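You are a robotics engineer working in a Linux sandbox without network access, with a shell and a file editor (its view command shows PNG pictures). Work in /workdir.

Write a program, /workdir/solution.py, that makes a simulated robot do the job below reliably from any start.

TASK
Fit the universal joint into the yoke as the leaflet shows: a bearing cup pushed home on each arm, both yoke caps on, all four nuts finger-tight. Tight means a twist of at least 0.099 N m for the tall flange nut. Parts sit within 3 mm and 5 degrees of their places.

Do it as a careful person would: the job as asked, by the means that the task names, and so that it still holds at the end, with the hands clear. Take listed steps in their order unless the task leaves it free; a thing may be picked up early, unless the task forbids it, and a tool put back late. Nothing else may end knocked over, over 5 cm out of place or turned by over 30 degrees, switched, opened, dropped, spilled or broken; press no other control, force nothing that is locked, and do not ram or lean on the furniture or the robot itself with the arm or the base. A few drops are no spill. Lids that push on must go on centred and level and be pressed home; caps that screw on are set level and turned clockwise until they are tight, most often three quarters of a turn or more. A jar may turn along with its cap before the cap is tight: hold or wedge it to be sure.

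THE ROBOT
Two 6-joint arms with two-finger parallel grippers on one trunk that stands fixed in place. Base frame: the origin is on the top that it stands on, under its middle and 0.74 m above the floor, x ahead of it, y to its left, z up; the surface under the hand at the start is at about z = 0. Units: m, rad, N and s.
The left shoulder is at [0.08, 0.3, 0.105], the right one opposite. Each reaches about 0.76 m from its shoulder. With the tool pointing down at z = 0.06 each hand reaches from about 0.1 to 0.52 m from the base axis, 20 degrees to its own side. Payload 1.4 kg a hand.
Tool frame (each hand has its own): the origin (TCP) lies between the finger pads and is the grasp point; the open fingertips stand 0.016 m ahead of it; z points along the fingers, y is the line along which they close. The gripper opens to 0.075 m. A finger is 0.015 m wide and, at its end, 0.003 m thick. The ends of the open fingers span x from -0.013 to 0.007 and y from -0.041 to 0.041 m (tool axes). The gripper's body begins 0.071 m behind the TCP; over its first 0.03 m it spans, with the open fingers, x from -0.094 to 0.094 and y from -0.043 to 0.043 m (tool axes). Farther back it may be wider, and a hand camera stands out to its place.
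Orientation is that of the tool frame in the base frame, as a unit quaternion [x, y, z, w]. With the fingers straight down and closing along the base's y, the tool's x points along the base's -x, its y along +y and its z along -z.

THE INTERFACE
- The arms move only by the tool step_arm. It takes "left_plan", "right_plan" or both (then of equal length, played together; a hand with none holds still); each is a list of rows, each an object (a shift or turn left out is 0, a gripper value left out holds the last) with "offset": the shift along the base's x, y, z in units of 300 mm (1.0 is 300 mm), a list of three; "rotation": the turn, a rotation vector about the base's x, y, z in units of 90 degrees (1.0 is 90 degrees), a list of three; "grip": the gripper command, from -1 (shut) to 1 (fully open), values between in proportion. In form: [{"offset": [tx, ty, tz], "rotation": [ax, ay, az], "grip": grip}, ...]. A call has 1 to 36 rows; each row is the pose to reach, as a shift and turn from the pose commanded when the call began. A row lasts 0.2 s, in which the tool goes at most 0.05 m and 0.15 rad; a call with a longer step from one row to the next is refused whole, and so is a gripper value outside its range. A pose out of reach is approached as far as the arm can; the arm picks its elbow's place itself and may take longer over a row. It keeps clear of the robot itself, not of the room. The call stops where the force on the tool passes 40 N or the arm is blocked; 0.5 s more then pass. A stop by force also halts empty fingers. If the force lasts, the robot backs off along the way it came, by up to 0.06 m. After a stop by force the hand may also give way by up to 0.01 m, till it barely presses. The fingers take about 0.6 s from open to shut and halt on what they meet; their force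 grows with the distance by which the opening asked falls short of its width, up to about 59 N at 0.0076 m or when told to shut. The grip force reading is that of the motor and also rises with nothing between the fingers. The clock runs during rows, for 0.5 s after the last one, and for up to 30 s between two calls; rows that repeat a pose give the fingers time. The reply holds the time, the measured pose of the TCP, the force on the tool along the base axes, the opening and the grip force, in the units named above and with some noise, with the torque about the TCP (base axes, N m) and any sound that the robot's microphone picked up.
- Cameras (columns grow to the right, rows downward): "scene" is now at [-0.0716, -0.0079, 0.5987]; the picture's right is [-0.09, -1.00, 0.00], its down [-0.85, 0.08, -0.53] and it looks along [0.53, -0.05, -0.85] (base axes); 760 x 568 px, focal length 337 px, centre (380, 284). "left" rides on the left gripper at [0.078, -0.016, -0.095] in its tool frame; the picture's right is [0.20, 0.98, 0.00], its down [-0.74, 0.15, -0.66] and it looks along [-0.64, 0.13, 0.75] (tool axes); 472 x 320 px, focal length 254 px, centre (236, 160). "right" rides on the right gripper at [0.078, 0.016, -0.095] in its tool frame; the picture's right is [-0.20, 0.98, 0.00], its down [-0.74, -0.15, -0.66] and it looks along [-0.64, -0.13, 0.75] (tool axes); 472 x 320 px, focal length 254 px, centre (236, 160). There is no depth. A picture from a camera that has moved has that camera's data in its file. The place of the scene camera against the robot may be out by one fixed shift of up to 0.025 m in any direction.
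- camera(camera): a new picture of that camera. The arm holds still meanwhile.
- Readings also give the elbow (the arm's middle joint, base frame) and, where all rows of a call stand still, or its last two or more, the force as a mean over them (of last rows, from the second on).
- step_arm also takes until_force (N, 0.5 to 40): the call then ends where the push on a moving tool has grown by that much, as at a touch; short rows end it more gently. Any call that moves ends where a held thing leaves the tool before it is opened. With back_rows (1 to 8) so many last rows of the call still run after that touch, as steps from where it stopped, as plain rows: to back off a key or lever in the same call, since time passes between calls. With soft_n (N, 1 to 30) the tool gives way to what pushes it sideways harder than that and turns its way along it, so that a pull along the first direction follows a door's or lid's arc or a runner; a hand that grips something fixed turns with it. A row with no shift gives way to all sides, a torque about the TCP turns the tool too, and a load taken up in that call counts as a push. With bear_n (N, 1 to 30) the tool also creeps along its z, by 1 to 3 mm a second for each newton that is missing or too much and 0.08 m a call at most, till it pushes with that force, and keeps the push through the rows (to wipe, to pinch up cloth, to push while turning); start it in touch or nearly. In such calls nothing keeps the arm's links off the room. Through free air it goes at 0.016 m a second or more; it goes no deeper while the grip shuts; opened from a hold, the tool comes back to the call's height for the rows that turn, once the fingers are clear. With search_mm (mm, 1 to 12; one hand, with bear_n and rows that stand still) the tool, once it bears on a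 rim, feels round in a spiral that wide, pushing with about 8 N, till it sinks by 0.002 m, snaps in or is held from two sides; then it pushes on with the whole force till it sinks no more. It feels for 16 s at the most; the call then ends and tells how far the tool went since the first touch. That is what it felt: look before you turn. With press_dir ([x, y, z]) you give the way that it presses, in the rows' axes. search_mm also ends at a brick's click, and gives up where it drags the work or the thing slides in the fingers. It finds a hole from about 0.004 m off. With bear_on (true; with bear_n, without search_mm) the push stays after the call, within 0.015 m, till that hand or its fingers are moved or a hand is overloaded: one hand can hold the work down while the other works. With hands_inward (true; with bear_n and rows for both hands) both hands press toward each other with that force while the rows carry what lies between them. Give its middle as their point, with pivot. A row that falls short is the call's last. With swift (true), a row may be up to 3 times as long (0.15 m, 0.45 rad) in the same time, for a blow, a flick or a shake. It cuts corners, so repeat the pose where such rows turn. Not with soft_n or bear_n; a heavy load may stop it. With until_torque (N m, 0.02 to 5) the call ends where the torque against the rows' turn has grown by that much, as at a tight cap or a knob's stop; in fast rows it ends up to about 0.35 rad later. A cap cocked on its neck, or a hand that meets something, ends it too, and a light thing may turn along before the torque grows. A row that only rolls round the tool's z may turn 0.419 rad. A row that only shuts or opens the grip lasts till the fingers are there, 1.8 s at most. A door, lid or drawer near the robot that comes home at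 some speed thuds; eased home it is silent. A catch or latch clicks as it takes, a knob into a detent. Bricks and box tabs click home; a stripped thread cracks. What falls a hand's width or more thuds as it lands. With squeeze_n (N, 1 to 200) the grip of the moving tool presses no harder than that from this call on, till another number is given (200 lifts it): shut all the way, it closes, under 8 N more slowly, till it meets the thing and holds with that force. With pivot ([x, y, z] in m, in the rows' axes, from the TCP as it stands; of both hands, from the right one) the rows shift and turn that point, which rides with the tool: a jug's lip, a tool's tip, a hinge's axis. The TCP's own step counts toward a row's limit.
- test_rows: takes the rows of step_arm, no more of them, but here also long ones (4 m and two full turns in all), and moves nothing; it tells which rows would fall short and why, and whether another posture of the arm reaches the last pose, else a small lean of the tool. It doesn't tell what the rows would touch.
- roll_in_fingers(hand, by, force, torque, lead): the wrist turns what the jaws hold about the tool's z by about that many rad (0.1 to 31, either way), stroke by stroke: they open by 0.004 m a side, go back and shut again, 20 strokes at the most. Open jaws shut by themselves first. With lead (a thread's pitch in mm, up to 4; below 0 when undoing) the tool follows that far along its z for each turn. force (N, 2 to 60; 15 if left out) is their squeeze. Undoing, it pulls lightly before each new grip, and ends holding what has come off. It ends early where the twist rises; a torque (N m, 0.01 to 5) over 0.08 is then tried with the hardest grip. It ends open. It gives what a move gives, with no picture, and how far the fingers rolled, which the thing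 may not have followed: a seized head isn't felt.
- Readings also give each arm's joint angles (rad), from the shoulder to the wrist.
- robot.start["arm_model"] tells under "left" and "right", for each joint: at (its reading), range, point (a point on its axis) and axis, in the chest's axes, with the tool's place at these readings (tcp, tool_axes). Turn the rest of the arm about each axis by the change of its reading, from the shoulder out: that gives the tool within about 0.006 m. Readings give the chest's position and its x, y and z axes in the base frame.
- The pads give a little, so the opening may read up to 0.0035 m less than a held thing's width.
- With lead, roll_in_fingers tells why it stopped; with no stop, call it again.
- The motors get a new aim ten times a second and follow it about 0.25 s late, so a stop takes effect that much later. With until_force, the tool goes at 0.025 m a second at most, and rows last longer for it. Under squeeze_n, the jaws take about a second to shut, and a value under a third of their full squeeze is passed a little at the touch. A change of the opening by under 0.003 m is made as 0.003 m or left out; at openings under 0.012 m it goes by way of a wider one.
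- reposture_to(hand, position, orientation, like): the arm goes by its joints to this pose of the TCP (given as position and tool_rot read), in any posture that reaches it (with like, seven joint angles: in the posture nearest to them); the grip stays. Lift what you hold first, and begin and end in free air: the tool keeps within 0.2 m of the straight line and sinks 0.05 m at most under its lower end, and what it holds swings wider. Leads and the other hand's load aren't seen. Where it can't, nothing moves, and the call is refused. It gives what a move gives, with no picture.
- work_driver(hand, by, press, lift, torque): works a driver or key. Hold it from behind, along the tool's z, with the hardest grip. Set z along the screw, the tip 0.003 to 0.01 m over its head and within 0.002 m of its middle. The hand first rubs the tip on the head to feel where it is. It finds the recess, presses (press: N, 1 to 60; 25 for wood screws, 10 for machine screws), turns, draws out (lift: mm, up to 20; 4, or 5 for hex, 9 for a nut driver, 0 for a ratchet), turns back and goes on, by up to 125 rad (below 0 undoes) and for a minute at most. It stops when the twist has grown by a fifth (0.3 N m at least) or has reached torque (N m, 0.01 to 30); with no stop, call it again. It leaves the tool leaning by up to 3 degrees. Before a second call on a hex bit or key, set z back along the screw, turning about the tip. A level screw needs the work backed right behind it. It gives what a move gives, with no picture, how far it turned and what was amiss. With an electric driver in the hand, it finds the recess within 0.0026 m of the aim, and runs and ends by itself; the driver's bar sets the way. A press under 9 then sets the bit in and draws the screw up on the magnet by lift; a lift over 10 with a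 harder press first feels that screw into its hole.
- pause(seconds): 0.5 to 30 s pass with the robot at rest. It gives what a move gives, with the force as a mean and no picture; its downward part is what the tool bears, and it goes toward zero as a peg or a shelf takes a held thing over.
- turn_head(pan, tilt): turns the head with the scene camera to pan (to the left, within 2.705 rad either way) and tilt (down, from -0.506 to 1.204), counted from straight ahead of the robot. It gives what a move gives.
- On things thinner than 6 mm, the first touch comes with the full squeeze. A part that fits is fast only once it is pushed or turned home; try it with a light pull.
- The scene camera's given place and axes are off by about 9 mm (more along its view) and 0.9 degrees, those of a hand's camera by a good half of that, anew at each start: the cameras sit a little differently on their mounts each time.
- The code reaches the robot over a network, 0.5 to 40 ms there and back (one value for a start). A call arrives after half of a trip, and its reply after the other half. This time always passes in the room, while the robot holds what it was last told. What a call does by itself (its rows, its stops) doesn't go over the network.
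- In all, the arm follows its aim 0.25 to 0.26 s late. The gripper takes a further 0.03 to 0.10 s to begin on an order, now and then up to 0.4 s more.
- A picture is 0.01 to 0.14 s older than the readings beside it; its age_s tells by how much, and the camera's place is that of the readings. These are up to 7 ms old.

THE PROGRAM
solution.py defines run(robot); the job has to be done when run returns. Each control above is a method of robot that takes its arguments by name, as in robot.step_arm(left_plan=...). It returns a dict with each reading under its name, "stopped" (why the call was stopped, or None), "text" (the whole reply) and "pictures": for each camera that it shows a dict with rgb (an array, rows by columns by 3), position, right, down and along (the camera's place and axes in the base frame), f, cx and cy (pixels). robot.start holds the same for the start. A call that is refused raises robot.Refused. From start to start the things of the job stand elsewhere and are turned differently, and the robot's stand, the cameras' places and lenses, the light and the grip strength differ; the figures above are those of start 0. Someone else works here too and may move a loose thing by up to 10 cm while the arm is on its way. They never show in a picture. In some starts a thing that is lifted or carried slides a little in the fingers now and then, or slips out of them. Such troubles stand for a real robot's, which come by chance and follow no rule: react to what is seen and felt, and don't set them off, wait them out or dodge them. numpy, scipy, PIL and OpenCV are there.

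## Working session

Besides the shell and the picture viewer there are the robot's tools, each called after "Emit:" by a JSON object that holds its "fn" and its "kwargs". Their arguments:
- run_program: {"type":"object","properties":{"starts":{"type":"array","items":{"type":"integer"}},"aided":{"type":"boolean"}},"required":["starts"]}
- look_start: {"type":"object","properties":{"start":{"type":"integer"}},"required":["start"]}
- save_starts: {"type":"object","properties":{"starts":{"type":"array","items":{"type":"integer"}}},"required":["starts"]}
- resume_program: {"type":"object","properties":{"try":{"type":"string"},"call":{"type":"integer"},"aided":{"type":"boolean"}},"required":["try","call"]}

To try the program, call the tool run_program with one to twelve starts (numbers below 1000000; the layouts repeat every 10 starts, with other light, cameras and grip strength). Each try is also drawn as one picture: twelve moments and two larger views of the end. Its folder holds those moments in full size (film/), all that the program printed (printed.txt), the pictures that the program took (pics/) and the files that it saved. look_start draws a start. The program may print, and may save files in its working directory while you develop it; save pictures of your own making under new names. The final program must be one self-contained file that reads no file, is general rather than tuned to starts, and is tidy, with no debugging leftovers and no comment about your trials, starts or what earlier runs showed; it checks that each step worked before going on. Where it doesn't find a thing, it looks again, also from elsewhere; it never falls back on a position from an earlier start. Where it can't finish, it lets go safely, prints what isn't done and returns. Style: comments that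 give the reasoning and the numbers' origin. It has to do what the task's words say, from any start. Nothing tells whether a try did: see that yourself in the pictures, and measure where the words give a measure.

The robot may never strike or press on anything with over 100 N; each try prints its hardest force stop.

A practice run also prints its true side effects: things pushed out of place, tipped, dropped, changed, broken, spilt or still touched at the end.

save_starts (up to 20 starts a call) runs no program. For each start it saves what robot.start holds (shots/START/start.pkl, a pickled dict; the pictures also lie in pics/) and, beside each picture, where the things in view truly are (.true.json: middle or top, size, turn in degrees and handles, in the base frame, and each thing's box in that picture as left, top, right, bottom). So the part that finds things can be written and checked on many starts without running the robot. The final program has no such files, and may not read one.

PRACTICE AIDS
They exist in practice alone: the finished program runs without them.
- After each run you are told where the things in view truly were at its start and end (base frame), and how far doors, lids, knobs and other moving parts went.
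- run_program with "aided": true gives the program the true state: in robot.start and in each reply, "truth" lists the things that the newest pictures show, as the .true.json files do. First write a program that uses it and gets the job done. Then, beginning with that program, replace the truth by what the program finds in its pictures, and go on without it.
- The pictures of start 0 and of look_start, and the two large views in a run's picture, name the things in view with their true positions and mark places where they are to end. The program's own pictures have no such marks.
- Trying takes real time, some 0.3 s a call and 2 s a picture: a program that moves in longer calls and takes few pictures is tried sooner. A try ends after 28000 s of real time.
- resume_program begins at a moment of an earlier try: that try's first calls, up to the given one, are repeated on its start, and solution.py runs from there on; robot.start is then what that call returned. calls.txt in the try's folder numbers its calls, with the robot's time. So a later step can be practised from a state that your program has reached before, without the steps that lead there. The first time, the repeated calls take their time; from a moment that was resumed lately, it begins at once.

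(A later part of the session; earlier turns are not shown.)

```bash
cd /workdir && cat src/plan.py
```

```text
# ---------------------------------------------------------------- room to move

class Room:
    """The arms among the things. One works at a time, while the other waits."""

    def __init__(self, hands, bench):
        self.hands, self.bench = hands, bench
        self.failures = []      # (hand, tool pose) where something went wrong

    def frame(self, hand):
        """The robot's standing parts as rods (end, end, radius): the mast with its foot, and the arms' feet.

        They are 5 to 10 mm fuller than they look, since the arm's own control ends a move about there.
        """
        middle = hand.chain.base - hand.told_base
        rods = [(middle, (0, 0, -10), (0, 0, 30), 62), (middle, (-4, 0, 40), (-4, 0, 83), 47), (middle, (0, 0, 104), (-160, 0, 560), 28)]
        for foot in (middle + one.told_base for one in self.hands):
            rods += [(foot, (6, -76, 42), (6, 76, 42), 43), (foot, (0, 0, 60), (0, 0, 105), 50)]
        return [(origin + np.array(a) * MM, origin + np.array(b) * MM, radius * MM) for origin, a, b, radius in rods]

    def outline(self):
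        """Balls that cover the robot in a picture, with a berth for what is not known of its pose."""
        balls = [(centre, radius + 0.025) for a, b, radius in self.frame(self.hands[0]) if b[2] < 0.2 for centre in np.linspace(a, b, 3)]
        for hand in self.hands:
            (centres,), radii = hand.balls(hand.joints)
            balls += zip(centres, radii + 0.04)
        return balls

    def clearance(self, hand, joints, width, load=None, without=None):
        """For each posture: the least distance of the arm, its fingers and a load (shape, pose in the hand)."""
        hinges, _, tools = hand.chain.hinges(np.reshape(joints, (-1, 6)))
        centres, radii = hand.balls(joints, width)
        skin = finger_points(width)
        if load:
            skin = np.vstack([skin, carry(load[1], load[0].corners[::1 + len(load[0].corners) // 60])])
        points = np.concatenate([carry_each(tools, skin), centres], 1)
        radii = np.r_[np.zeros(len(skin)), radii]
        room = self.bench.distance(points.reshape(-1, 3), without).reshape(points.shape[:2]) - radii
        some = np.r_[0:len(skin):5, len(skin):len(radii) - 4]       # not the upper arm, which starts in its own foot
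        own = [segment_distance(points[:, some], a, b) - radius - radii[some] for a, b, radius in self.frame(hand)]
        some, shoulder, elbow = some[:-7], hinges[:, 1, None], hinges[:, 2, None]
        own += [segment_distance(points[:, some], shoulder, end) - radius - radii[some] for end, radius in ((shoulder, 0.053), (elbow, 0.038))]
        other = self.hands[hand is self.hands[0]]
        (theirs,), their_radii = other.balls(other.from_motors(other.home))
        other_arm = np.linalg.norm(centres[:, :, None] - theirs, axis=-1) - radii[len(skin):, None] - their_radii - 0.07
        return np.min([room.min(1), other_arm.min((1, 2))] + [distance.min(1) for distance in own], axis=0)

    def waiting_posture(self, hand):
        """A hand that starts near the yoke would be in the other's way: it waits turned outward, where there is room."""
        outward = np.sign(hand.chain.base[1]) * np.eye(6)[0]
        options = np.array([hand.motors + angle * DEG * outward for angle in range(0, 60, 10)])
        free = np.cumprod(self.clearance(hand, options, OPENING)[1:] > 0.012).sum()
        away = np.linalg.norm((hand.chain.tool(options) - self.bench.yoke)[:free + 1, :2, 3], axis=1)
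        return options[np.minimum(away, 0.33).argmax()]

    def risk(self, hand, tools, widths, without=None, thorough=True):
        """What speaks against each tool pose: 1 for a berth of 1.2 mm; infinite where it can't be taken."""
        joints = hand.chain.solve(tools)
        margin, widths = hand.margin(joints), np.broadcast_to(widths, np.shape(tools)[:-2])
        risk = np.where(margin > LIMIT_BERTH, 0.05 / np.maximum(margin, LIMIT_BERTH), np.inf)
        for width in np.unique(widths) if thorough else ():
            some = np.isfinite(risk) & (widths == width)
            if some.any():
                chunks = np.array_split(joints[some], 1 + some.sum() // 500)
                clear = np.concatenate([self.clearance(hand, chunk, width, without=without) for chunk in chunks])
                risk[some] += np.where(clear > 0.4 * MM, 1.2 * MM / np.maximum(clear, 0.4 * MM), np.inf)
        for failed, place in self.failures if thorough else ():
            apart = np.linalg.norm((np.asarray(tools) - place)[..., :3, :] * [0.06, 0.06, 0.06, 1], axis=(-1, -2))
            risk += 1.5 * (failed is hand) * np.exp(-(apart / 0.04) ** 2)
        return risk

    def route(self, hand, goal, width, load, berth):
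        """Postures close together, and their clearances, from where the hand is to the goal; or None.

        The shortest way through random postures near the straight one. A leg is only checked once a
        way uses it. Near the two ends it need not be clearer than they are.
        """
        start, chance = hand.joints, np.random.default_rng(len(self.failures))
        ends = hand.chain.tool(np.array([start, goal]))[:, :3, 3]
        ends_clear = self.clearance(hand, [start, goal], width, load)

        def spare(joints):
            clear = self.clearance(hand, joints, width, load)
            away = np.linalg.norm(hand.chain.tool(joints)[:, None, :3, 3] - ends, axis=-1)
            return clear, clear - np.minimum(berth, (ends_clear - MM + 0.12 * away).min(1))

        shares = np.clip(chance.uniform(-0.5, 1.5, (400, 1)), 0, 1)
        noise = chance.normal(size=(400, 6)) * [0.15, 0.35, 0.35, 0.3, 0.1, 0.15] * chance.uniform(0.1, 1.3, (400, 1))
        raised = hand.chain.solve([pose(z * EZ) @ hand.chain.tool(end) for end in (start, goal) for z in (0.02, 0.05, 0.09)])
        nodes = np.vstack([raised, start + shares * (goal - start) + noise])
        nodes = nodes[hand.margin(nodes) > LIMIT_BERTH]
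        nodes = np.vstack([start, goal, nodes[spare(nodes)[1] > 0][:120]])
        marks = np.c_[nodes * [0.2, 0.15, 0.12, 0.08, 0.08, 0.05], hand.chain.tool(nodes)[:, :3, 3]]
        lengths = np.linalg.norm(marks[:, None] - marks, axis=-1)
        costs, legs = lengths * (1 + 0.5 * lengths) + 0.08, {}
        for _ in range(400):
            total, before = dijkstra(costs, indices=1, return_predecessors=True)
            if not np.isfinite(total[0]):
                break
            a, way = 0, []
            while a != 1:
                b = before[a]
                if (a, b) not in legs:
                    joints = np.linspace(nodes[a], nodes[b], 2 + int(lengths[a, b] / 0.008))[1:]
                    clear, room = spare(joints)
                    if room.min() < 0:
                        costs[a, b] = costs[b, a] = 0       # no leg
                        break
                    legs[a, b] = joints, clear
                way.append(legs[a, b])
                a = b
            else:
                return tuple(np.concatenate(column) for column in zip(*way))
        return None

    def way(self, hand, goal, width, load):
        berth = 0.016 if hand.calibrated else 0.04
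        for share in (1, 0.5, 0.25):
            way = self.route(hand, goal, width, load, share * berth)
            if way:
                return way
        raise Trouble("there is no clear way")

    def follow(self, hand, joints, clear):
        """Go along a way, slowly where things are near."""
        places, rows, last = hand.chain.tool(joints), [], hand.place
        for k in range(len(joints) - 1):
            step, pace = gap(last, places[k + 1]), np.clip(clear[max(k - 3, 0):k + 5].min(), 0.012, 0.042)
            if size(step[:3]) > pace or size(step[3:]) > 0.138:
                rows.append(joints[k])
                last = places[k]
        ending = hand.run(rows + [joints[-1]] * 2)
        if ending:
            raise Trouble(ending)

    def travel(self, hand, goal, width=None, load=None):
        """Go to a posture round all that is in the way. The fingers go to the width as soon as they have room for it."""
        def room_for_fingers(joints):
            return np.min([self.clearance(hand, joints, one) for one in np.linspace(hand.width, width, 5)], axis=0)

        if width is not None and abs(width - hand.width) > 2 * MM:
            if room_for_fingers(hand.joints)[0] < 5 * MM:
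                joints, clear = self.way(hand, goal, hand.width, None)
                count = 1 + np.minimum(room_for_fingers(joints), 0.008).argmax()
                self.follow(hand, joints[:count], clear[:count])
            hand.open_to(width)
        self.follow(hand, *self.way(hand, goal, hand.width, load))

    def views(self, hand, point, distances=(0.17, 0.21, 0.26)):
        """Tool poses whose camera has the point in the clear part of its picture, over the fingers; and costs.

        Near and steep views are best: in a flat one, things hide each other and seem to lie farther off.
        """
        ray = hand.mount[:3, :3] @ unit([0, -math.tan(16 * DEG), 1])
        options = grid(np.arange(0, 360, 20) * DEG, np.arange(-15, 46, 15) * DEG, np.arange(-40, 41, 20) * DEG, distances)
        axes = np.array([hanging(yaw, pitch) @ turn(lean * EX) for yaw, pitch, lean, _ in options])
        tools = np.array([pose(point - R @ (hand.mount[:3, 3] + ray * d), R) for R, d in zip(axes, options[:, 3])])
        costs = self.risk(hand, tools, OPENING, thorough=False) + 8 * (options[:, 3] - distances[0]) + 4 * (1 + (axes @ ray)[:, 2]) ** 2
        index = np.flatnonzero(np.isfinite(costs))
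        if len(index):
            spare = self.clearance(hand, hand.chain.solve(tools[index]), OPENING) - (0.008 if hand.calibrated else 0.03)
            costs[index] += np.where(spare > 0, 0.006 / np.maximum(spare, 1e-4), np.inf)
        return tools[np.isfinite(costs)], costs[np.isfinite(costs)]


# ---------------------------------------------------------------- choosing grasps

HOVER = pose(0.035 * EZ)        # from this far up a part is approached, and so far it is lifted
STOP_COST = 2.5                 # of putting a part down to take it anew
DEAD_COST = 25                  # of a stop from which no way goes on
SPARE, SLACK = 0.014, 0.006     # how much wider than a part the fingers open to take it, and to let it go


class Goal:
    """A place in the yoke. The part comes in against the way out, which is given in the seat's frame.

    Distances along it (mm): at lead the part is still free, within catch it stays when let go, and
    the hand lets go at one of the shorts. On the way in it sways by so many mm along the seat's axes.
    """

    def __init__(self, name, kind, seat, way_out, lead, catch, shorts, sway):
        self.name, self.kind, self.seat, self.way_out = name, kind, seat, np.array(way_out, float)
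        self.lead, self.catch, self.shorts, self.sway = lead * MM, catch * MM, np.array(shorts) * MM, np.array(sway) * MM
        self.thing, self.pushes, self.done = None, 0, False     # the part in this place, once there is one


class Choice:
    """A hand, its pose in the part's frame, and where the part is then: a pose, or a distance short of the seat."""

    def __init__(self, cost, hand=None, grasp=None, width=None, place=None, short=None):
        self.cost, self.hand, self.grasp, self.width, self.place, self.short = cost, hand, grasp, width, place, short


def cheapest(choices):
    return min(choices, key=lambda choice: choice.cost, default=Choice(np.inf))


class Planner:
    """The least risky way of a part to its seat: straight, or by stops on the bench where it is taken anew.

    Stops hand a part over to the other arm, turn it round, or turn it over.
    """

    def __init__(self, room, goal, seat):
        self.room, self.goal, self.kind, self.seat = room, goal, goal.kind, seat
        self.direct = {hand: self.seat_risks(hand, self.kind.grasps).min((0, 2)) for hand in room.hands}
        self.stops, self.ahead = None, self.direct      # for each hand and grasp, the cost still to come

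    def risks(self, hand, grasps, place, moves, spare, **options):
        """Risks by move (a level one, of the part at this place), by grasp and by the part's symmetry."""
        holds = place @ self.kind.symmetries @ grasps.poses[:, None]
        lowest = np.min(holds[..., 2, :] @ np.c_[finger_points(0), np.ones(2 * len(FINGER_SKIN))].T, axis=-1)
        slant = np.abs(holds[..., 2, 1])
        some = (holds[..., 2, 2] < -0.45) & (slant < 0.55) & (lowest > MM + slant * grasps.widths[:, None] / 2)
        widths = np.minimum(grasps.widths + spare, OPENING)[np.nonzero(some)[0]]
        table = np.full((len(moves),) + some.shape, np.inf, np.float32)
        table[:, some] = self.room.risk(hand, np.array(moves)[:, None] @ holds[some], widths, **options)
        return table + 2.5 * slant.astype(np.float32) + grasps.costs[:, None].astype(np.float32) / 2

    def seat_risks(self, hand, grasps):
        goal, out = self.goal, self.seat[:3, :3] @ self.goal.way_out
        risks = self.risks(hand, grasps, self.seat, [pose(out * d) for d in (*goal.shorts, goal.lead)], SLACK)
        on_the_way = np.maximum.accumulate(risks[::-1])[:0:-1]
        return on_the_way + 0.04 * goal.shorts[:, None, None] / MM + 0.4 * (not hand.calibrated)

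    def bench_risks(self, hand, grasps, place, without=None):
        return self.risks(hand, grasps, place, [np.eye(4), HOVER], SPARE, without=without).max(0)

    def pick(self, thing):
        """The grasp to begin with."""
        def best(hand):
            costs = risks[hand] + self.ahead[hand][:, None] + 0.4 * (not hand.calibrated)
            g, s = np.unravel_index(costs.argmin(), costs.shape)
            return Choice(costs[g, s], hand, self.kind.symmetries[s] @ grasps.poses[g], grasps.widths[g])

        grasps = self.kind.grasps
        risks = {hand: self.bench_risks(hand, grasps, thing.place, thing) for hand in self.room.hands}
        if cheapest(map(best, self.room.hands)).cost > STOP_COST + 2:
            self.consider_stops()
        return cheapest(map(best, self.room.hands))

    def consider_stops(self):
        """Clear spots near the yoke, with each rest and yaw; then the cost to come, over up to three stops."""
        if self.stops is not None:
            return
        bench, grasps = self.room.bench, self.kind.grasps
        spots = bench.cells[::12, ::12][(distance_from(bench.labels != GREEN) > self.kind.shape.reach + 0.022)[::12, ::12]]
        spots = spots[np.argsort(np.linalg.norm(spots - bench.yoke[:3, 3], axis=1))][:36] * [1, 1, 0]
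        self.stops = [(rest, np.array([lying_at(spot, yaw) for spot in spots for yaw in np.arange(0, period, 30 * DEG)]))
                      for rest, period in self.kind.rests if len(spots)]
        if not self.stops:
            return
        tables = {hand: [self.stop_risks(hand, grasps.tilted(tilt)) + 4 * abs(tilt) for tilt in self.kind.tilts]
                  for hand in self.room.hands}
        for _ in range(3):
            self.onward = np.min([(tables[hand][0] + self.ahead[hand]).min(1) for hand in tables], axis=0) + STOP_COST
            self.ahead = {hand: np.minimum(self.direct[hand], (np.min(tables[hand], 0) + self.onward[:, None]).min(0))
                          for hand in tables}

    def stop_risks(self, hand, grasps):
        """By stop and grasp, for reach alone."""
        return np.concatenate([self.risks(hand, grasps, rest, moves, SPARE, thorough=False).min(2) + 0.3
                               for rest, moves in self.stops])

    def put(self, hand, grasp, width, aside):
        """Where to bring a part that is held: to its seat, or to a stop. Aside: to a stop in any case."""
        held = Grasps([(grasp, round(width, 3), 0.0)])
        risks = self.seat_risks(hand, held)[:, 0]
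        short, s = np.unravel_index(risks.argmin(), risks.shape)
        best = Choice(np.inf if aside else risks[short, s], hand, place=self.kind.symmetries[s], short=self.goal.shorts[short])
        if best.cost > STOP_COST + 1.5:
            self.consider_stops()
        if not self.stops:
            return best
        places = np.concatenate([moves @ rest for rest, moves in self.stops])
        hopes = np.array([self.stop_risks(hand, held.tilted(tilt))[:, 0] + 4 * abs(tilt) for tilt in self.kind.tilts])
        hopes += np.minimum(self.onward, DEAD_COST)
        for tried, index in enumerate(np.argsort(hopes, axis=None)[:150]):     # now with all that stands near
            t, k = np.unravel_index(index, hopes.shape)
            if hopes[t, k] > best.cost - 0.5 - 0.05 * tried:
                break
            tilt = spin(self.kind.tilts[t] * grasp[:3, 1])
            risks = self.bench_risks(hand, held.tilted(self.kind.tilts[t]), places[k])[0] + 4 * abs(self.kind.tilts[t]) + STOP_COST
            if risks.min() < best.cost:
                cost = risks.min() + min(self.pick(Thing(self.kind, places[k])).cost, DEAD_COST)
                best = cheapest([best, Choice(cost, hand, place=places[k] @ self.kind.symmetries[risks.argmin()] @ tilt)])
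        return best
```

```bash
cd /workdir && cat src/bench.py src/scout.py
```

```text
# ---------------------------------------------------------------- the bench

CELL = 0.004
MAP_CORNER, MAP_CELLS = np.array([-0.5, -1.0]), (350, 500)      # all that the arms can reach
UNSEEN, GREEN, WOOD, PLATE, DARK, LIGHT = range(6)              # the last two: something lies there
AXIS = pose(AXIS_HEIGHT * MM * EZ)


def opened(mask, pixels):
    """The mask without what is narrower than so many pixels."""
    return cv2.morphologyEx(mask.astype(np.uint8), cv2.MORPH_OPEN, np.ones((pixels, pixels), np.uint8)) > 0


def grown(mask, pixels):
    return cv2.dilate(mask.astype(np.uint8), np.ones((2 * pixels + 1,) * 2, np.uint8)) > 0


def distance_from(mask):
    """Each cell's distance from the marked ones, below 0 among them."""
    outside, inside = (cv2.distanceTransform(m.astype(np.uint8), cv2.DIST_L2, 5) for m in (~mask, mask))
    return np.clip(outside - inside, -500, 500) * CELL


def nearest_value(values, known):
    """For each cell, the value of the nearest known one."""
    return values[tuple(ndimage.distance_transform_edt(~known, return_distances=False, return_indices=True))]


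def column_distance(beside, above):
    return np.hypot(np.maximum(beside, 0), np.maximum(above, 0)) + np.minimum(np.maximum(beside, above), 0)


def settled(place, before):
    """A part that has slid and turned on the bench to about this place has kept its height and its tilt."""
    step = gap(before, place)
    return nudged(before, step * [1, 1, 0, 0, 0, 1])


class Thing:
    def __init__(self, kind, place):
        self.kind, self.place = kind, place


class Bench:
    """What stands and lies round the robot, as the pictures have shown it.

    All places count from the yoke as the scene camera first showed it; each hand is tied to that.
    """

    def __init__(self, yoke):
        self.yoke, self.leaflet = yoke, []
        self.fitted, self.loose = [], []        # things in the yoke, and those that were seen from close by
        self.firm = []                          # fitted things that have no play left: they are marks, like the yoke
        self.cells = np.dstack([*(np.indices(MAP_CELLS) * CELL + MAP_CORNER[:, None, None]),
                                np.full(MAP_CELLS, BOARD_TOP * MM)])
        self.labels = np.full(MAP_CELLS, UNSEEN, np.uint8)
        self.top, self.walls = np.ones(MAP_CELLS, bool), np.zeros(MAP_CELLS, bool)
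        self.layers = []

    def index(self, points):
        return tuple(np.clip(((points[..., :2] - MAP_CORNER) / CELL + 0.5).astype(int), 0, np.array(MAP_CELLS) - 1).T)

    def near(self, point, radius):
        return np.linalg.norm(self.cells[..., :2] - point[:2], axis=-1) < radius

    def assembly(self, without=None):
        return [(YOKE, self.yoke)] + [(thing.kind.shape, thing.place) for thing in self.fitted if thing is not without]

    def sample(self, picture, image):
        """An image's value at each cell; 0 where the cell is out of view or seen too flatly."""
        offsets = self.cells - picture.camera[:3, 3]
        values = cv2.remap(image.astype(np.uint8), picture.project(self.cells).astype(np.float32), None, cv2.INTER_NEAREST)
        return values * (np.linalg.norm(offsets, axis=-1) < -2.6 * offsets[..., 2]) * (offsets @ picture.camera[:3, 2] > 0.02)

    # ---- tall things

    def gather(self, pictures, test, hidden, robot):
        """For each cell: 1 where a test of its pixel holds, -1 where it does not, 0 where no picture shows it."""
        found = np.zeros(MAP_CELLS, np.uint8)
        for picture in pictures:
            values = self.sample(picture, (1 + test(picture)) * ~picture.cover(hidden, 0.012, robot))
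            found = np.where(found > 0, found, values)
        return np.array([0, -1, 1], np.float32)[found]

    def find_leaflet(self, pictures, robot):
        """Its foot is a straight edge, 420 mm long, that faces the yoke and has bench past both ends."""
        bare = self.gather(pictures, lambda picture: picture.map("ground") > -0.2, self.assembly(), robot)
        around, best = self.cells[..., :2] - self.yoke[:2, 3], 0.5
        away, window = np.linalg.norm(around, axis=-1), np.dstack(np.indices((131, 131)) - 65) * CELL / MM
        for yaw in np.arange(-180, 0, 2) * DEG:
            u, v = np.moveaxis(window @ turn(yaw * EZ)[:2, :2], 2, 0)
            zones = [(abs(u) < 205) & (abs(v - 14) < 12), (abs(u) < 205) & (abs(v + 14) < 12),
                     (abs(abs(u) - 228) < 14) & (abs(v - 10) < 8)]
            kernel = sum(share * zone / zone.sum() for share, zone in zip((-0.4, 0.3, 0.3), zones))
            scores = cv2.filter2D(bare, -1, kernel) * (away < 0.42) * (around @ turn(yaw * EZ)[:2, 1] > 0.7 * away)
            if scores.max() > best:
                best, foot = scores.max(), self.cells[np.unravel_index(scores.argmax(), MAP_CELLS)] * [1, 1, 0]
                self.leaflet = [(LEAFLET, lying_at(foot, yaw) @ pose(-LEAFLET.corners[:, 1].min() * EY))]

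    def find_walls(self, pictures, robot):
        """Whatever else is wide and pale is taken to be tall. The floor is browner than the walls."""
        def is_pale(picture):
            tint = cv2.blur(picture.tint, (7, 7))
            return (np.abs(tint[..., 0] - 0.08) < 0.115) & (tint[..., 1] < -0.12) & (picture.light > 0.45)

        green = opened(self.gather(pictures, lambda picture: picture.like("green") > 0.5, self.leaflet, robot) > 0, 8)
        outline = cv2.convexHull(cv2.findNonZero(green.astype(np.uint8)))
        self.top = cv2.fillConvexPoly(np.zeros(MAP_CELLS, np.uint8), outline, 1) > 0
        pale = self.gather(pictures, is_pale, self.assembly() + self.leaflet, robot)
        beyond = nearest_value(pale, (pale != 0) & ~grown(self.top, 5)) > 0
        self.walls = opened(np.where(self.top, pale > 0, beyond), 16)
        self.refresh()

    # ---- low things

    def chart(self, picture):
        """Enter what a picture shows: bare bench, and blobs small enough to be a part."""
        grounds = np.array([picture.like("green", 1.3), picture.like("wood"), picture.like("blue")])
        labels = (GREEN + grounds.argmax(0)).astype(np.uint8)
        # Bright metal mirrors the colour it lies on, but it stands out from the light around it.
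        pixels_a_mm = picture.f * MM / picture.camera[2, 3]
        usual = cv2.medianBlur(np.clip(picture.light * 80, 0, 255).astype(np.uint8), 2 * int(20 * pixels_a_mm) + 1) / 80
        odd = (grounds.max(0) < 0.3) | (picture.light < 0.3) | (np.abs(picture.light - usual) > 0.3 * usual + 0.05)
        stroke = max(2, int(2.5 * pixels_a_mm))
        odd = ~opened(~opened(odd, 2), stroke)
        upper = Shape()
        upper.pieces = YOKE.pieces[1:]      # a part may lie on the plate
        hidden = picture.cover([(upper, self.yoke)] + self.assembly()[1:], 0.002) | picture.cover(self.leaflet, 0.006)
        known = picture.cover([(thing.kind.shape, thing.place) for thing in self.loose], 0.006)
        cut = picture.cover(picture.fingers(), 0.002)
        cut[:2], cut[-2:], cut[:, :2], cut[:, -2:] = True, True, True, True
        count, blobs, boxes, middles = cv2.connectedComponentsWithStats(
            opened(odd & ~hidden & ~known & ~cut, stroke + 1).astype(np.uint8))
        depths = carry(inverse(picture.camera), picture.on_level(middles, 0.008))[:, 2]
        unsure = boxes[:, 2:4].max(1) * depths / picture.f > 0.11      # the spider is the widest part, 77 mm
        unsure[blobs[grown(cut, 2)]], unsure[0] = True, False
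        labels[blobs > 0] = np.where(picture.light < 0.75, DARK, LIGHT)[blobs > 0]
        labels[hidden | known | cut | grown(unsure[blobs], stroke)] = UNSEEN
        seen = self.sample(picture, labels)
        self.labels = np.where(seen > 0, seen, self.labels)
        self.refresh()

    def clear_round(self, thing):
        """From now on the thing's own shape stands for it, and for its blob."""
        close = self.near(thing.place[:3, 3], thing.kind.shape.reach + 0.03)
        close[close] = thing.kind.shape.distance(carry(inverse(thing.place), self.cells[close])) < 0.02
        self.labels[close] = nearest_value(self.labels, np.isin(self.labels, (GREEN, WOOD, PLATE)))[close]
        self.refresh()

    def enter(self, thing):
        self.loose = [other for other in self.loose if size((other.place - thing.place)[:3, 3]) > 0.012] + [thing]
        self.clear_round(thing)

    def forget(self, point, radius):
        """What lies there is no longer known; the board is taken to be where it was."""
        self.labels[self.near(point, radius) & (self.labels != WOOD)] = UNSEEN
        self.refresh()

    def hiding_places(self):
        """Points of the bench that no picture has shown, and that nothing is known to stand on."""
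        points = self.cells[::4, ::4][(opened(self.labels == UNSEEN, 4) & self.top & ~self.walls)[::4, ::4]]
        for shape, place in self.assembly() + self.leaflet:
            points = points[shape.distance(carry(inverse(place), points + 0.004 * EZ)) > 0.006]
        return points

    def refresh(self):
        """Distances from the walls, from the board, and from where a part does or may lie (27 mm at most)."""
        low = opened(self.labels == UNSEEN, 3) | (self.labels >= DARK)
        self.layers = [(distance_from(self.walls) - 0.015, 9.0), (distance_from(low), 0.027),
                       (distance_from(opened(self.labels == WOOD, 4)), BOARD_TOP * MM)]

    def footing(self, picture, shape, place):
        """A part's pose moved along the line of sight to the height of what shows round its foot."""
        ray, lowest = (place - picture.camera)[:3, 3], carry(place, shape.corners)[:, 2].min()
        moved = {top: pose(ray * (top * MM - lowest) / ray[2]) @ place for top in (0, BOARD_TOP, PLATE_TOP)}
        if (np.abs((inverse(self.yoke) @ moved[PLATE_TOP])[:2, 3]) < YOKE.pieces[0][0].max(0)[:2] + MM).all():
            return moved[PLATE_TOP]
        ring = circle([*moved[BOARD_TOP][:2, 3], BOARD_TOP * MM], EZ, shape.reach + MM, 48)
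        x, y = picture.project(ring[picture.visible(ring, self.assembly() + [(shape, moved[BOARD_TOP])])]).astype(int).T
        return moved[BOARD_TOP if picture.like("wood")[y, x].sum() > picture.like("green")[y, x].sum() else 0]

    def glimpses(self, kind):
        """Each blob's middle, and how unlike that kind of part it is."""
        count, blobs = cv2.connectedComponents(grown((self.labels >= DARK) & self.top, 1).astype(np.uint8))
        for k in range(1, count):
            cells = (blobs == k) & (self.labels >= DARK)
            if cells.sum() >= 4:
                light = np.mean(self.labels[cells] == LIGHT)
                shade = light if kind is CAPS else max(0.0, 1 - 4 * light)
                yield self.cells[cells].mean(0), abs(math.log(cells.sum() * CELL ** 2 / kind.area)) + 1.5 * shade

    def locate(self, picture, kind, place, radius, tilts=(), spread=20, tries=1):
        """The merit and the match of a loose part that shows within so many metres of a pose.

        Along the line of sight it may be off by the spread (mm). With a merit above 1 the part is there.
        A large part counts for more, as its edges are less likely to fit by chance.
        """
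        pieces, others, ray = single(kind.shape), self.assembly(), (place - picture.camera)[:3, 3]
        turns = [angle * DEG * EZ for angle in (-4, 0, 4)] + list(tilts)
        places = [nudged(place, np.r_[unit(ray) * depth * MM, vector]) for depth in (-4, 0, 4) for vector in turns]
        firmness, results = belief([spread, spread, 2.5], [10, 10, 5] if len(tilts) else [0.7, 0.7, 5]), [(0.0, None)]
        for _, start in picture.search(pieces, places, 2 + int(radius * picture.f / size(ray)), others, alone=True)[:tries]:
            match = picture.fit(pieces, start, pose(place[:3, 3], start[:3, :3]), firmness, others)
            score = picture.slide(picture.template(pieces, match.place, others, alone=True), 0)[0]
            if match.count > 30:
                results.append((match.share + score + 0.11 * math.log(kind.area / NUTS.area), match))
        return max(results, key=lambda result: result[0])

    def identify(self, picture, point):
        """The part that a close picture shows at about this point, or None. It may lean on something."""
        pixel, guesses = picture.project(point), []
        radius = int(0.022 * picture.f / size(point - picture.camera[:3, 3]))
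        for kind in KINDS:
            found = []
            for rest, period in kind.rests:
                foot = picture.on_level(pixel, rest[2, 3] + 0.004) - rest[2, 3] * EZ     # between bench and board
                places = [lying_at(foot, yaw) @ rest for yaw in np.arange(0, period, 10 * DEG)]
                found += picture.search(single(kind.shape), places, radius, self.assembly(), alone=True)[:2]
            for _, start in sorted(found, key=lambda entry: -entry[0])[:4]:
                start = self.footing(picture, kind.shape, start)
                merit, match = self.locate(picture, kind, start, 0.003)
                if match:       # a part that is half hidden, or a lying nut, is a few lines that many things have
                    merit -= 0.5 * np.mean(~picture.visible(carry(start, kind.shape.corners), self.assembly()))
                    merit -= 0.15 * (kind is NUTS and abs(start[2, 2]) < 0.5)
                    guesses.append((merit, kind, settled(match.place, start)))
        merit, kind, place = max(guesses, key=lambda guess: guess[0], default=(0, None, None))
        if 0.6 < merit < 1.25:
            tilts = np.vstack([circle((0, 0, 0), EZ, angle * DEG, 8) for angle in (20, 40)])
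            leaning, match = self.locate(picture, kind, place, 0.006, tilts)
            if leaning > max(merit, 1) + 0.2:
                merit, place = leaning, self.footing(picture, kind.shape, match.place)
        return Thing(kind, place) if merit > 1 else None

    def sight(self, picture, expected, carried=(), rough=False):
        """The yoke as a hand's picture shows it. The hand is off by a few mm; if rough, by up to 6 degrees and 20 mm."""
        pieces = single(YOKE) + [(thing.kind.shape, inverse(self.yoke) @ thing.place) for thing in self.firm]
        others = [(thing.kind.shape, thing.place) for thing in self.fitted if thing not in self.firm] + list(carried)
        depths, angles, pixels, firmness, reaches = (((-20, -10, 0, 10, 20), (-6, 0, 6), 70, belief(20, 4), (10, 8, 6, 4, 3, 2, 2))
                                                     if rough else ((-4, 0, 4), (0,), 16, belief(3, 0.5), (3, 3, 2, 2)))
        places = [pose(picture.camera[:3, 2] * depth * MM) @ expected @ spin(angle * DEG * EZ) for depth in depths for angle in angles]
        starts = [start for _, start in picture.search(pieces, places, pixels, others, level=False)[:3 if rough else 2]]
        return max((picture.fit(pieces, start, expected, firmness, others, reaches) for start in starts or [expected]),
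                   key=lambda match: match.share)

    # ---- room

    def distance(self, points, without=None):
        """How far each point is from the bench and from all on it. What is known less well counts as nearer."""
        room, cells = points[:, 2].copy(), self.index(points)
        for beside, top in self.layers:
            room = np.minimum(room, column_distance(beside[cells], points[:, 2] - top))
        solids = [(*solid, 0.0) for solid in self.assembly(without)] + [(*solid, 0.008) for solid in self.leaflet]
        for thing in self.loose:
            if thing is not without:
                solids.append((thing.kind.shape, thing.place, 0.002))
            if thing.kind is CUPS and thing.place[2, 3] > 0.019:
                solids.append((CRADLE, lying_at(thing.place[:3, 3], heading(thing.place[:3, 0])), 0.0))
        for shape, place, doubt in solids:
            near = np.flatnonzero(np.linalg.norm(points - place[:3, 3], axis=1) - shape.reach - doubt < np.minimum(room, 0.09))
            room[near] = np.minimum(room[near], shape.distance(carry(inverse(place), points[near])) - doubt)
        return room


def find_yoke(picture):
    """The best match of the yoke round any yellow blob (its rest for the spider), or None."""
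    _, _, boxes, middles = cv2.connectedComponentsWithStats((picture.like("yellow", 1.3) > 0.4).astype(np.uint8))
    found = []
    for middle in middles[1:][boxes[1:, 4] > 30]:
        point = picture.on_level(middle, (AXIS_HEIGHT - 12) * MM) * [1, 1, 0]
        if size(point) < 0.6:
            found += picture.search(single(YOKE), [lying_at(point, yaw * DEG) for yaw in range(-180, 0, 6)], 8)[:1]
    score, start = max(found, key=lambda entry: entry[0], default=(0, None))
    if score < 0.12:
        return None
    return picture.fit(single(YOKE), start, start, belief([20, 20, 15], [0.5, 0.5, 10]), reaches=(4, 3, 3, 2, 2)).place


# ---------------------------------------------------------------- finding things

SEARCH_RADIUS = 0.55        # round the yoke; what lies farther off belongs to the next work place


class Scout:
    """Finds things: first from the head, then from close by with a hand's camera."""

    def __init__(self, robot):
        self.link = Link(robot)
        self.hands = [Hand(self.link, side) for side in ("right", "left")]
        self.busy = None            # the hand that is not parked
        self.errand = None          # that hand, and the pose it was last sent to
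        self.held = None            # the part in it; its place is the part's pose in the tool's frame
        self.visits = []            # (point, camera's place) of the close pictures of this search
        self.head_error, self.bench, self.room = np.eye(4), None, None

    # ---- from the head

    def head_picture(self, pan):
        self.link.do("turn_head", pan=pan, tilt=1.1)
        return Picture(self.link.do("camera", camera="scene")["pictures"]["scene"])

    def survey(self):
        """Find the yoke, take it to stand level on the bench, and map what is round it."""
        start = self.link.now["pictures"]
        pictures = [Picture(start["scene"]), self.head_picture(0.6), self.head_picture(-0.9)]
        for picture in pictures + [Picture(start[hand.side]) for hand in self.hands]:
            seen = find_yoke(picture)
            if seen is not None:
                break
        else:
            raise Trouble("the yoke is nowhere to be seen")
        yoke = lying_at(seen[:3, 3] * [1, 1, 0], heading(seen[:3, 0]))
        if picture in pictures:
            self.head_error = inverse(picture.told) @ yoke @ inverse(seen) @ picture.told
        self.bench = Bench(yoke)
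        self.room = Room(self.hands, self.bench)
        pictures = [self.levelled(picture) for picture in pictures]
        self.bench.find_leaflet(pictures, self.room.outline())
        self.bench.find_walls(pictures, self.room.outline())
        for picture in pictures[::-1]:
            self.bench.chart(picture)
        for hand in self.hands:
            hand.home = self.room.waiting_posture(hand)
            if size(hand.home - hand.motors) > DEG:
                hand.run([hand.home] * 2)

    def levelled(self, picture):
        """A head picture with its camera put where the yoke shows it to be."""
        yoke, picture.camera = self.bench.yoke, picture.told @ self.head_error
        match = picture.fit(single(YOKE), yoke, yoke, belief([8, 8, 3], [0.2, 0.2, 1]), self.bench.assembly()[1:],
                            reaches=(8, 6, 4, 3, 2, 2))
        if match.share > 0.45:
            picture.camera = yoke @ inverse(match.place) @ picture.camera
        return picture

    def rescan(self, point):
        self.bench.chart(self.levelled(self.head_picture(float(np.clip(heading(point + 0.2 * EX), -1.2, 1.2)))))

    # ---- getting about

    def load(self):
        return self.held and (self.held.kind.shape, self.held.place)

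    def carried(self, picture):
        return [(self.held.kind.shape, picture.tool @ self.held.place)] if self.held else []

    def park(self):
        if self.busy:
            self.room.travel(self.busy, self.busy.from_motors(self.busy.home), OPENING)
        self.busy = None

    def go(self, hand, tool, width=None):
        if hand is not self.busy:
            self.park()
        self.busy, self.errand, hand.play = hand, (hand, tool), np.zeros(6)
        joints = hand.chain.solve(tool)
        if hand.margin(joints) < 0:
            raise Trouble("the place is out of reach")
        self.room.travel(hand, joints, width, self.load())

    def views(self, hand, point, *distances, without=None):
        """Poses to look at a point from, their costs, and where the camera is in each."""
        tools, costs = self.room.views(hand, point, *distances)
        eyes = (tools @ hand.mount)[:, :3, 3]
        for shape, place in self.bench.assembly(without) + self.bench.leaflet:
            costs += 3 * shape.hides(carry(inverse(place), point), carry(inverse(place), eyes), 0.002)
        way = np.abs(hand.chain.solve(tools) - hand.joints) @ [0.2, 0.1, 0.1, 0.1, 0.1, 0.15]
        return tools, costs + way + 0.5 * (hand is not self.busy) + 0.7 * (not hand.calibrated), eyes

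    def calibrate(self, hand):
        """Sight the yoke from postures as unlike as may be, and fit the arm's errors to that."""
        yoke, tried, sightings, pictures = self.bench.yoke, [], [], []
        other = self.hands[hand is self.hands[0]]
        while len(sightings) < 6 and len(tried) < 12:
            tools, costs, _ = self.views(hand, carry(yoke, 0.04 * EZ), (0.22, 0.26, 0.3))
            if not len(tools):
                break
            joints = hand.chain.solve(tools)
            if tried:
                apart = np.linalg.norm((joints[:, None] - tried) * [2, 1, 1, 1, 1, 0.3], axis=-1)
                costs = 0.4 * costs - apart.min(1)
            tried.append(joints[costs.argmin()])
            self.go(hand, tools[costs.argmin()], OPENING)
            picture = hand.look(mend_mount=len(tried) < 4)
            match = self.bench.sight(picture, yoke, rough=len(sightings) < 3)
            if match.share > 0.5:
                sightings.append((picture.motors, inverse(picture.camera) @ match.place))
                picture.camera = yoke @ inverse(sightings[-1][1])
                pictures.append(picture)
                misses = hand.calibrate(yoke, sightings, other if other.calibrated else None)
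        if len(sightings) < 3 or np.median(misses) > 2 * MM:
            raise Trouble(f"the {hand.side} hand gets no clear sight of the yoke")
        hand.calibrated = True
        if not other.calibrated:
            other.chain.base = other.told_base + hand.chain.base - hand.told_base
        for picture in pictures:
            self.bench.chart(picture)

    def look(self, hand):
        """A hand's picture, tied to the yoke where enough of that shows from close by. Wrong fits stay under 0.6."""
        picture, yoke = hand.look(), self.bench.yoke
        picture.tied = False
        if size(picture.camera[:3, 3] - yoke[:3, 3]) < 0.33:
            expected = picture.tool @ inverse(hand.chain.tool(hand.joints - hand.play)) @ yoke      # by the motors alone
            match = self.bench.sight(picture, expected, self.carried(picture))
            picture.tied = match.share > 0.62 and match.count > 40
            if picture.tied:
                hand.correct(picture, yoke, match.place)
        return picture

    def visit(self, point, without=None, across=None):
        """A close picture of a point from a side that is new, and across a direction; None if no hand gets there."""
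        options = []
        for hand in self.hands:
            tools, costs, eyes = self.views(hand, point, without=without)
            for before, eye in self.visits:
                costs += 2 * (size(before - point) < 0.04) * np.exp(-((eyes - eye) ** 2).sum(1) / 0.1 ** 2)
            if across is not None:
                costs += 3 * (unit(eyes - point) @ across) ** 2
            options += [Choice(cost, hand, place=tool) for cost, tool in zip(costs, tools)]
        best = cheapest(options)
        if best.hand and not best.hand.calibrated:
            self.calibrate(best.hand)
            return self.visit(point, without, across)
        self.visits.append((point, (best.place @ best.hand.mount)[:3, 3] if best.hand else point))
        if best.hand is None:
            return None
        self.go(best.hand, best.place, OPENING)
        return self.look(best.hand)

    # ---- searching

    def doubt(self, points):
        """What speaks against looking at each point: its distance from the yoke, and earlier looks."""
        away = np.linalg.norm(points[..., :2] - self.bench.yoke[:2, 3], axis=-1)
        before = sum(np.exp(-((points - point)[..., :2] ** 2).sum(-1) / 0.03 ** 2) for point, _ in self.visits)
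        return np.where(away < SEARCH_RADIUS, 1.5 * away + 1.5 * before, np.inf)

    def find(self, kind, hint):
        """A loose part of this kind. The likeliest blobs come first, then a look from the head, then what was hidden."""
        bench, self.visits = self.bench, []
        for attempt in range(30):
            known = [thing for thing in bench.loose if thing.kind is kind]
            if known:
                return min(known, key=lambda thing: size(thing.place[:3, 3] - hint))
            if attempt % 4 == 2:
                self.rescan(hint)
            if attempt == 18:
                bench.forget(bench.yoke[:3, 3], SEARCH_RADIUS)
            glimpses = [(misfit + self.doubt(point), point) for point, misfit in bench.glimpses(kind)]
            cost, point = min(glimpses, key=lambda entry: entry[0], default=(np.inf, None))
            if cost > 1.9 + 0.1 * attempt:
                hidden = bench.hiding_places()
                if not len(hidden):
                    continue
                point = hidden[np.argmin(self.doubt(hidden) + 3 * np.linalg.norm(hidden - hint, axis=1))]
            picture = self.visit(point)
            if picture is not None:
                self.take_in(picture, point)
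        raise DeadEnd(f"no {kind.name} is to be found")

    def take_in(self, picture, point):
        """Chart a close picture and name the blob that is nearest to the point."""
        self.bench.chart(picture)
        blobs = [middle for middle, _ in self.bench.glimpses(NUTS) if size((middle - point)[:2]) < 0.04]
        thing = self.bench.identify(picture, min(blobs, key=lambda middle: size(middle - point), default=point))
        if thing:
            self.bench.enter(thing)
```

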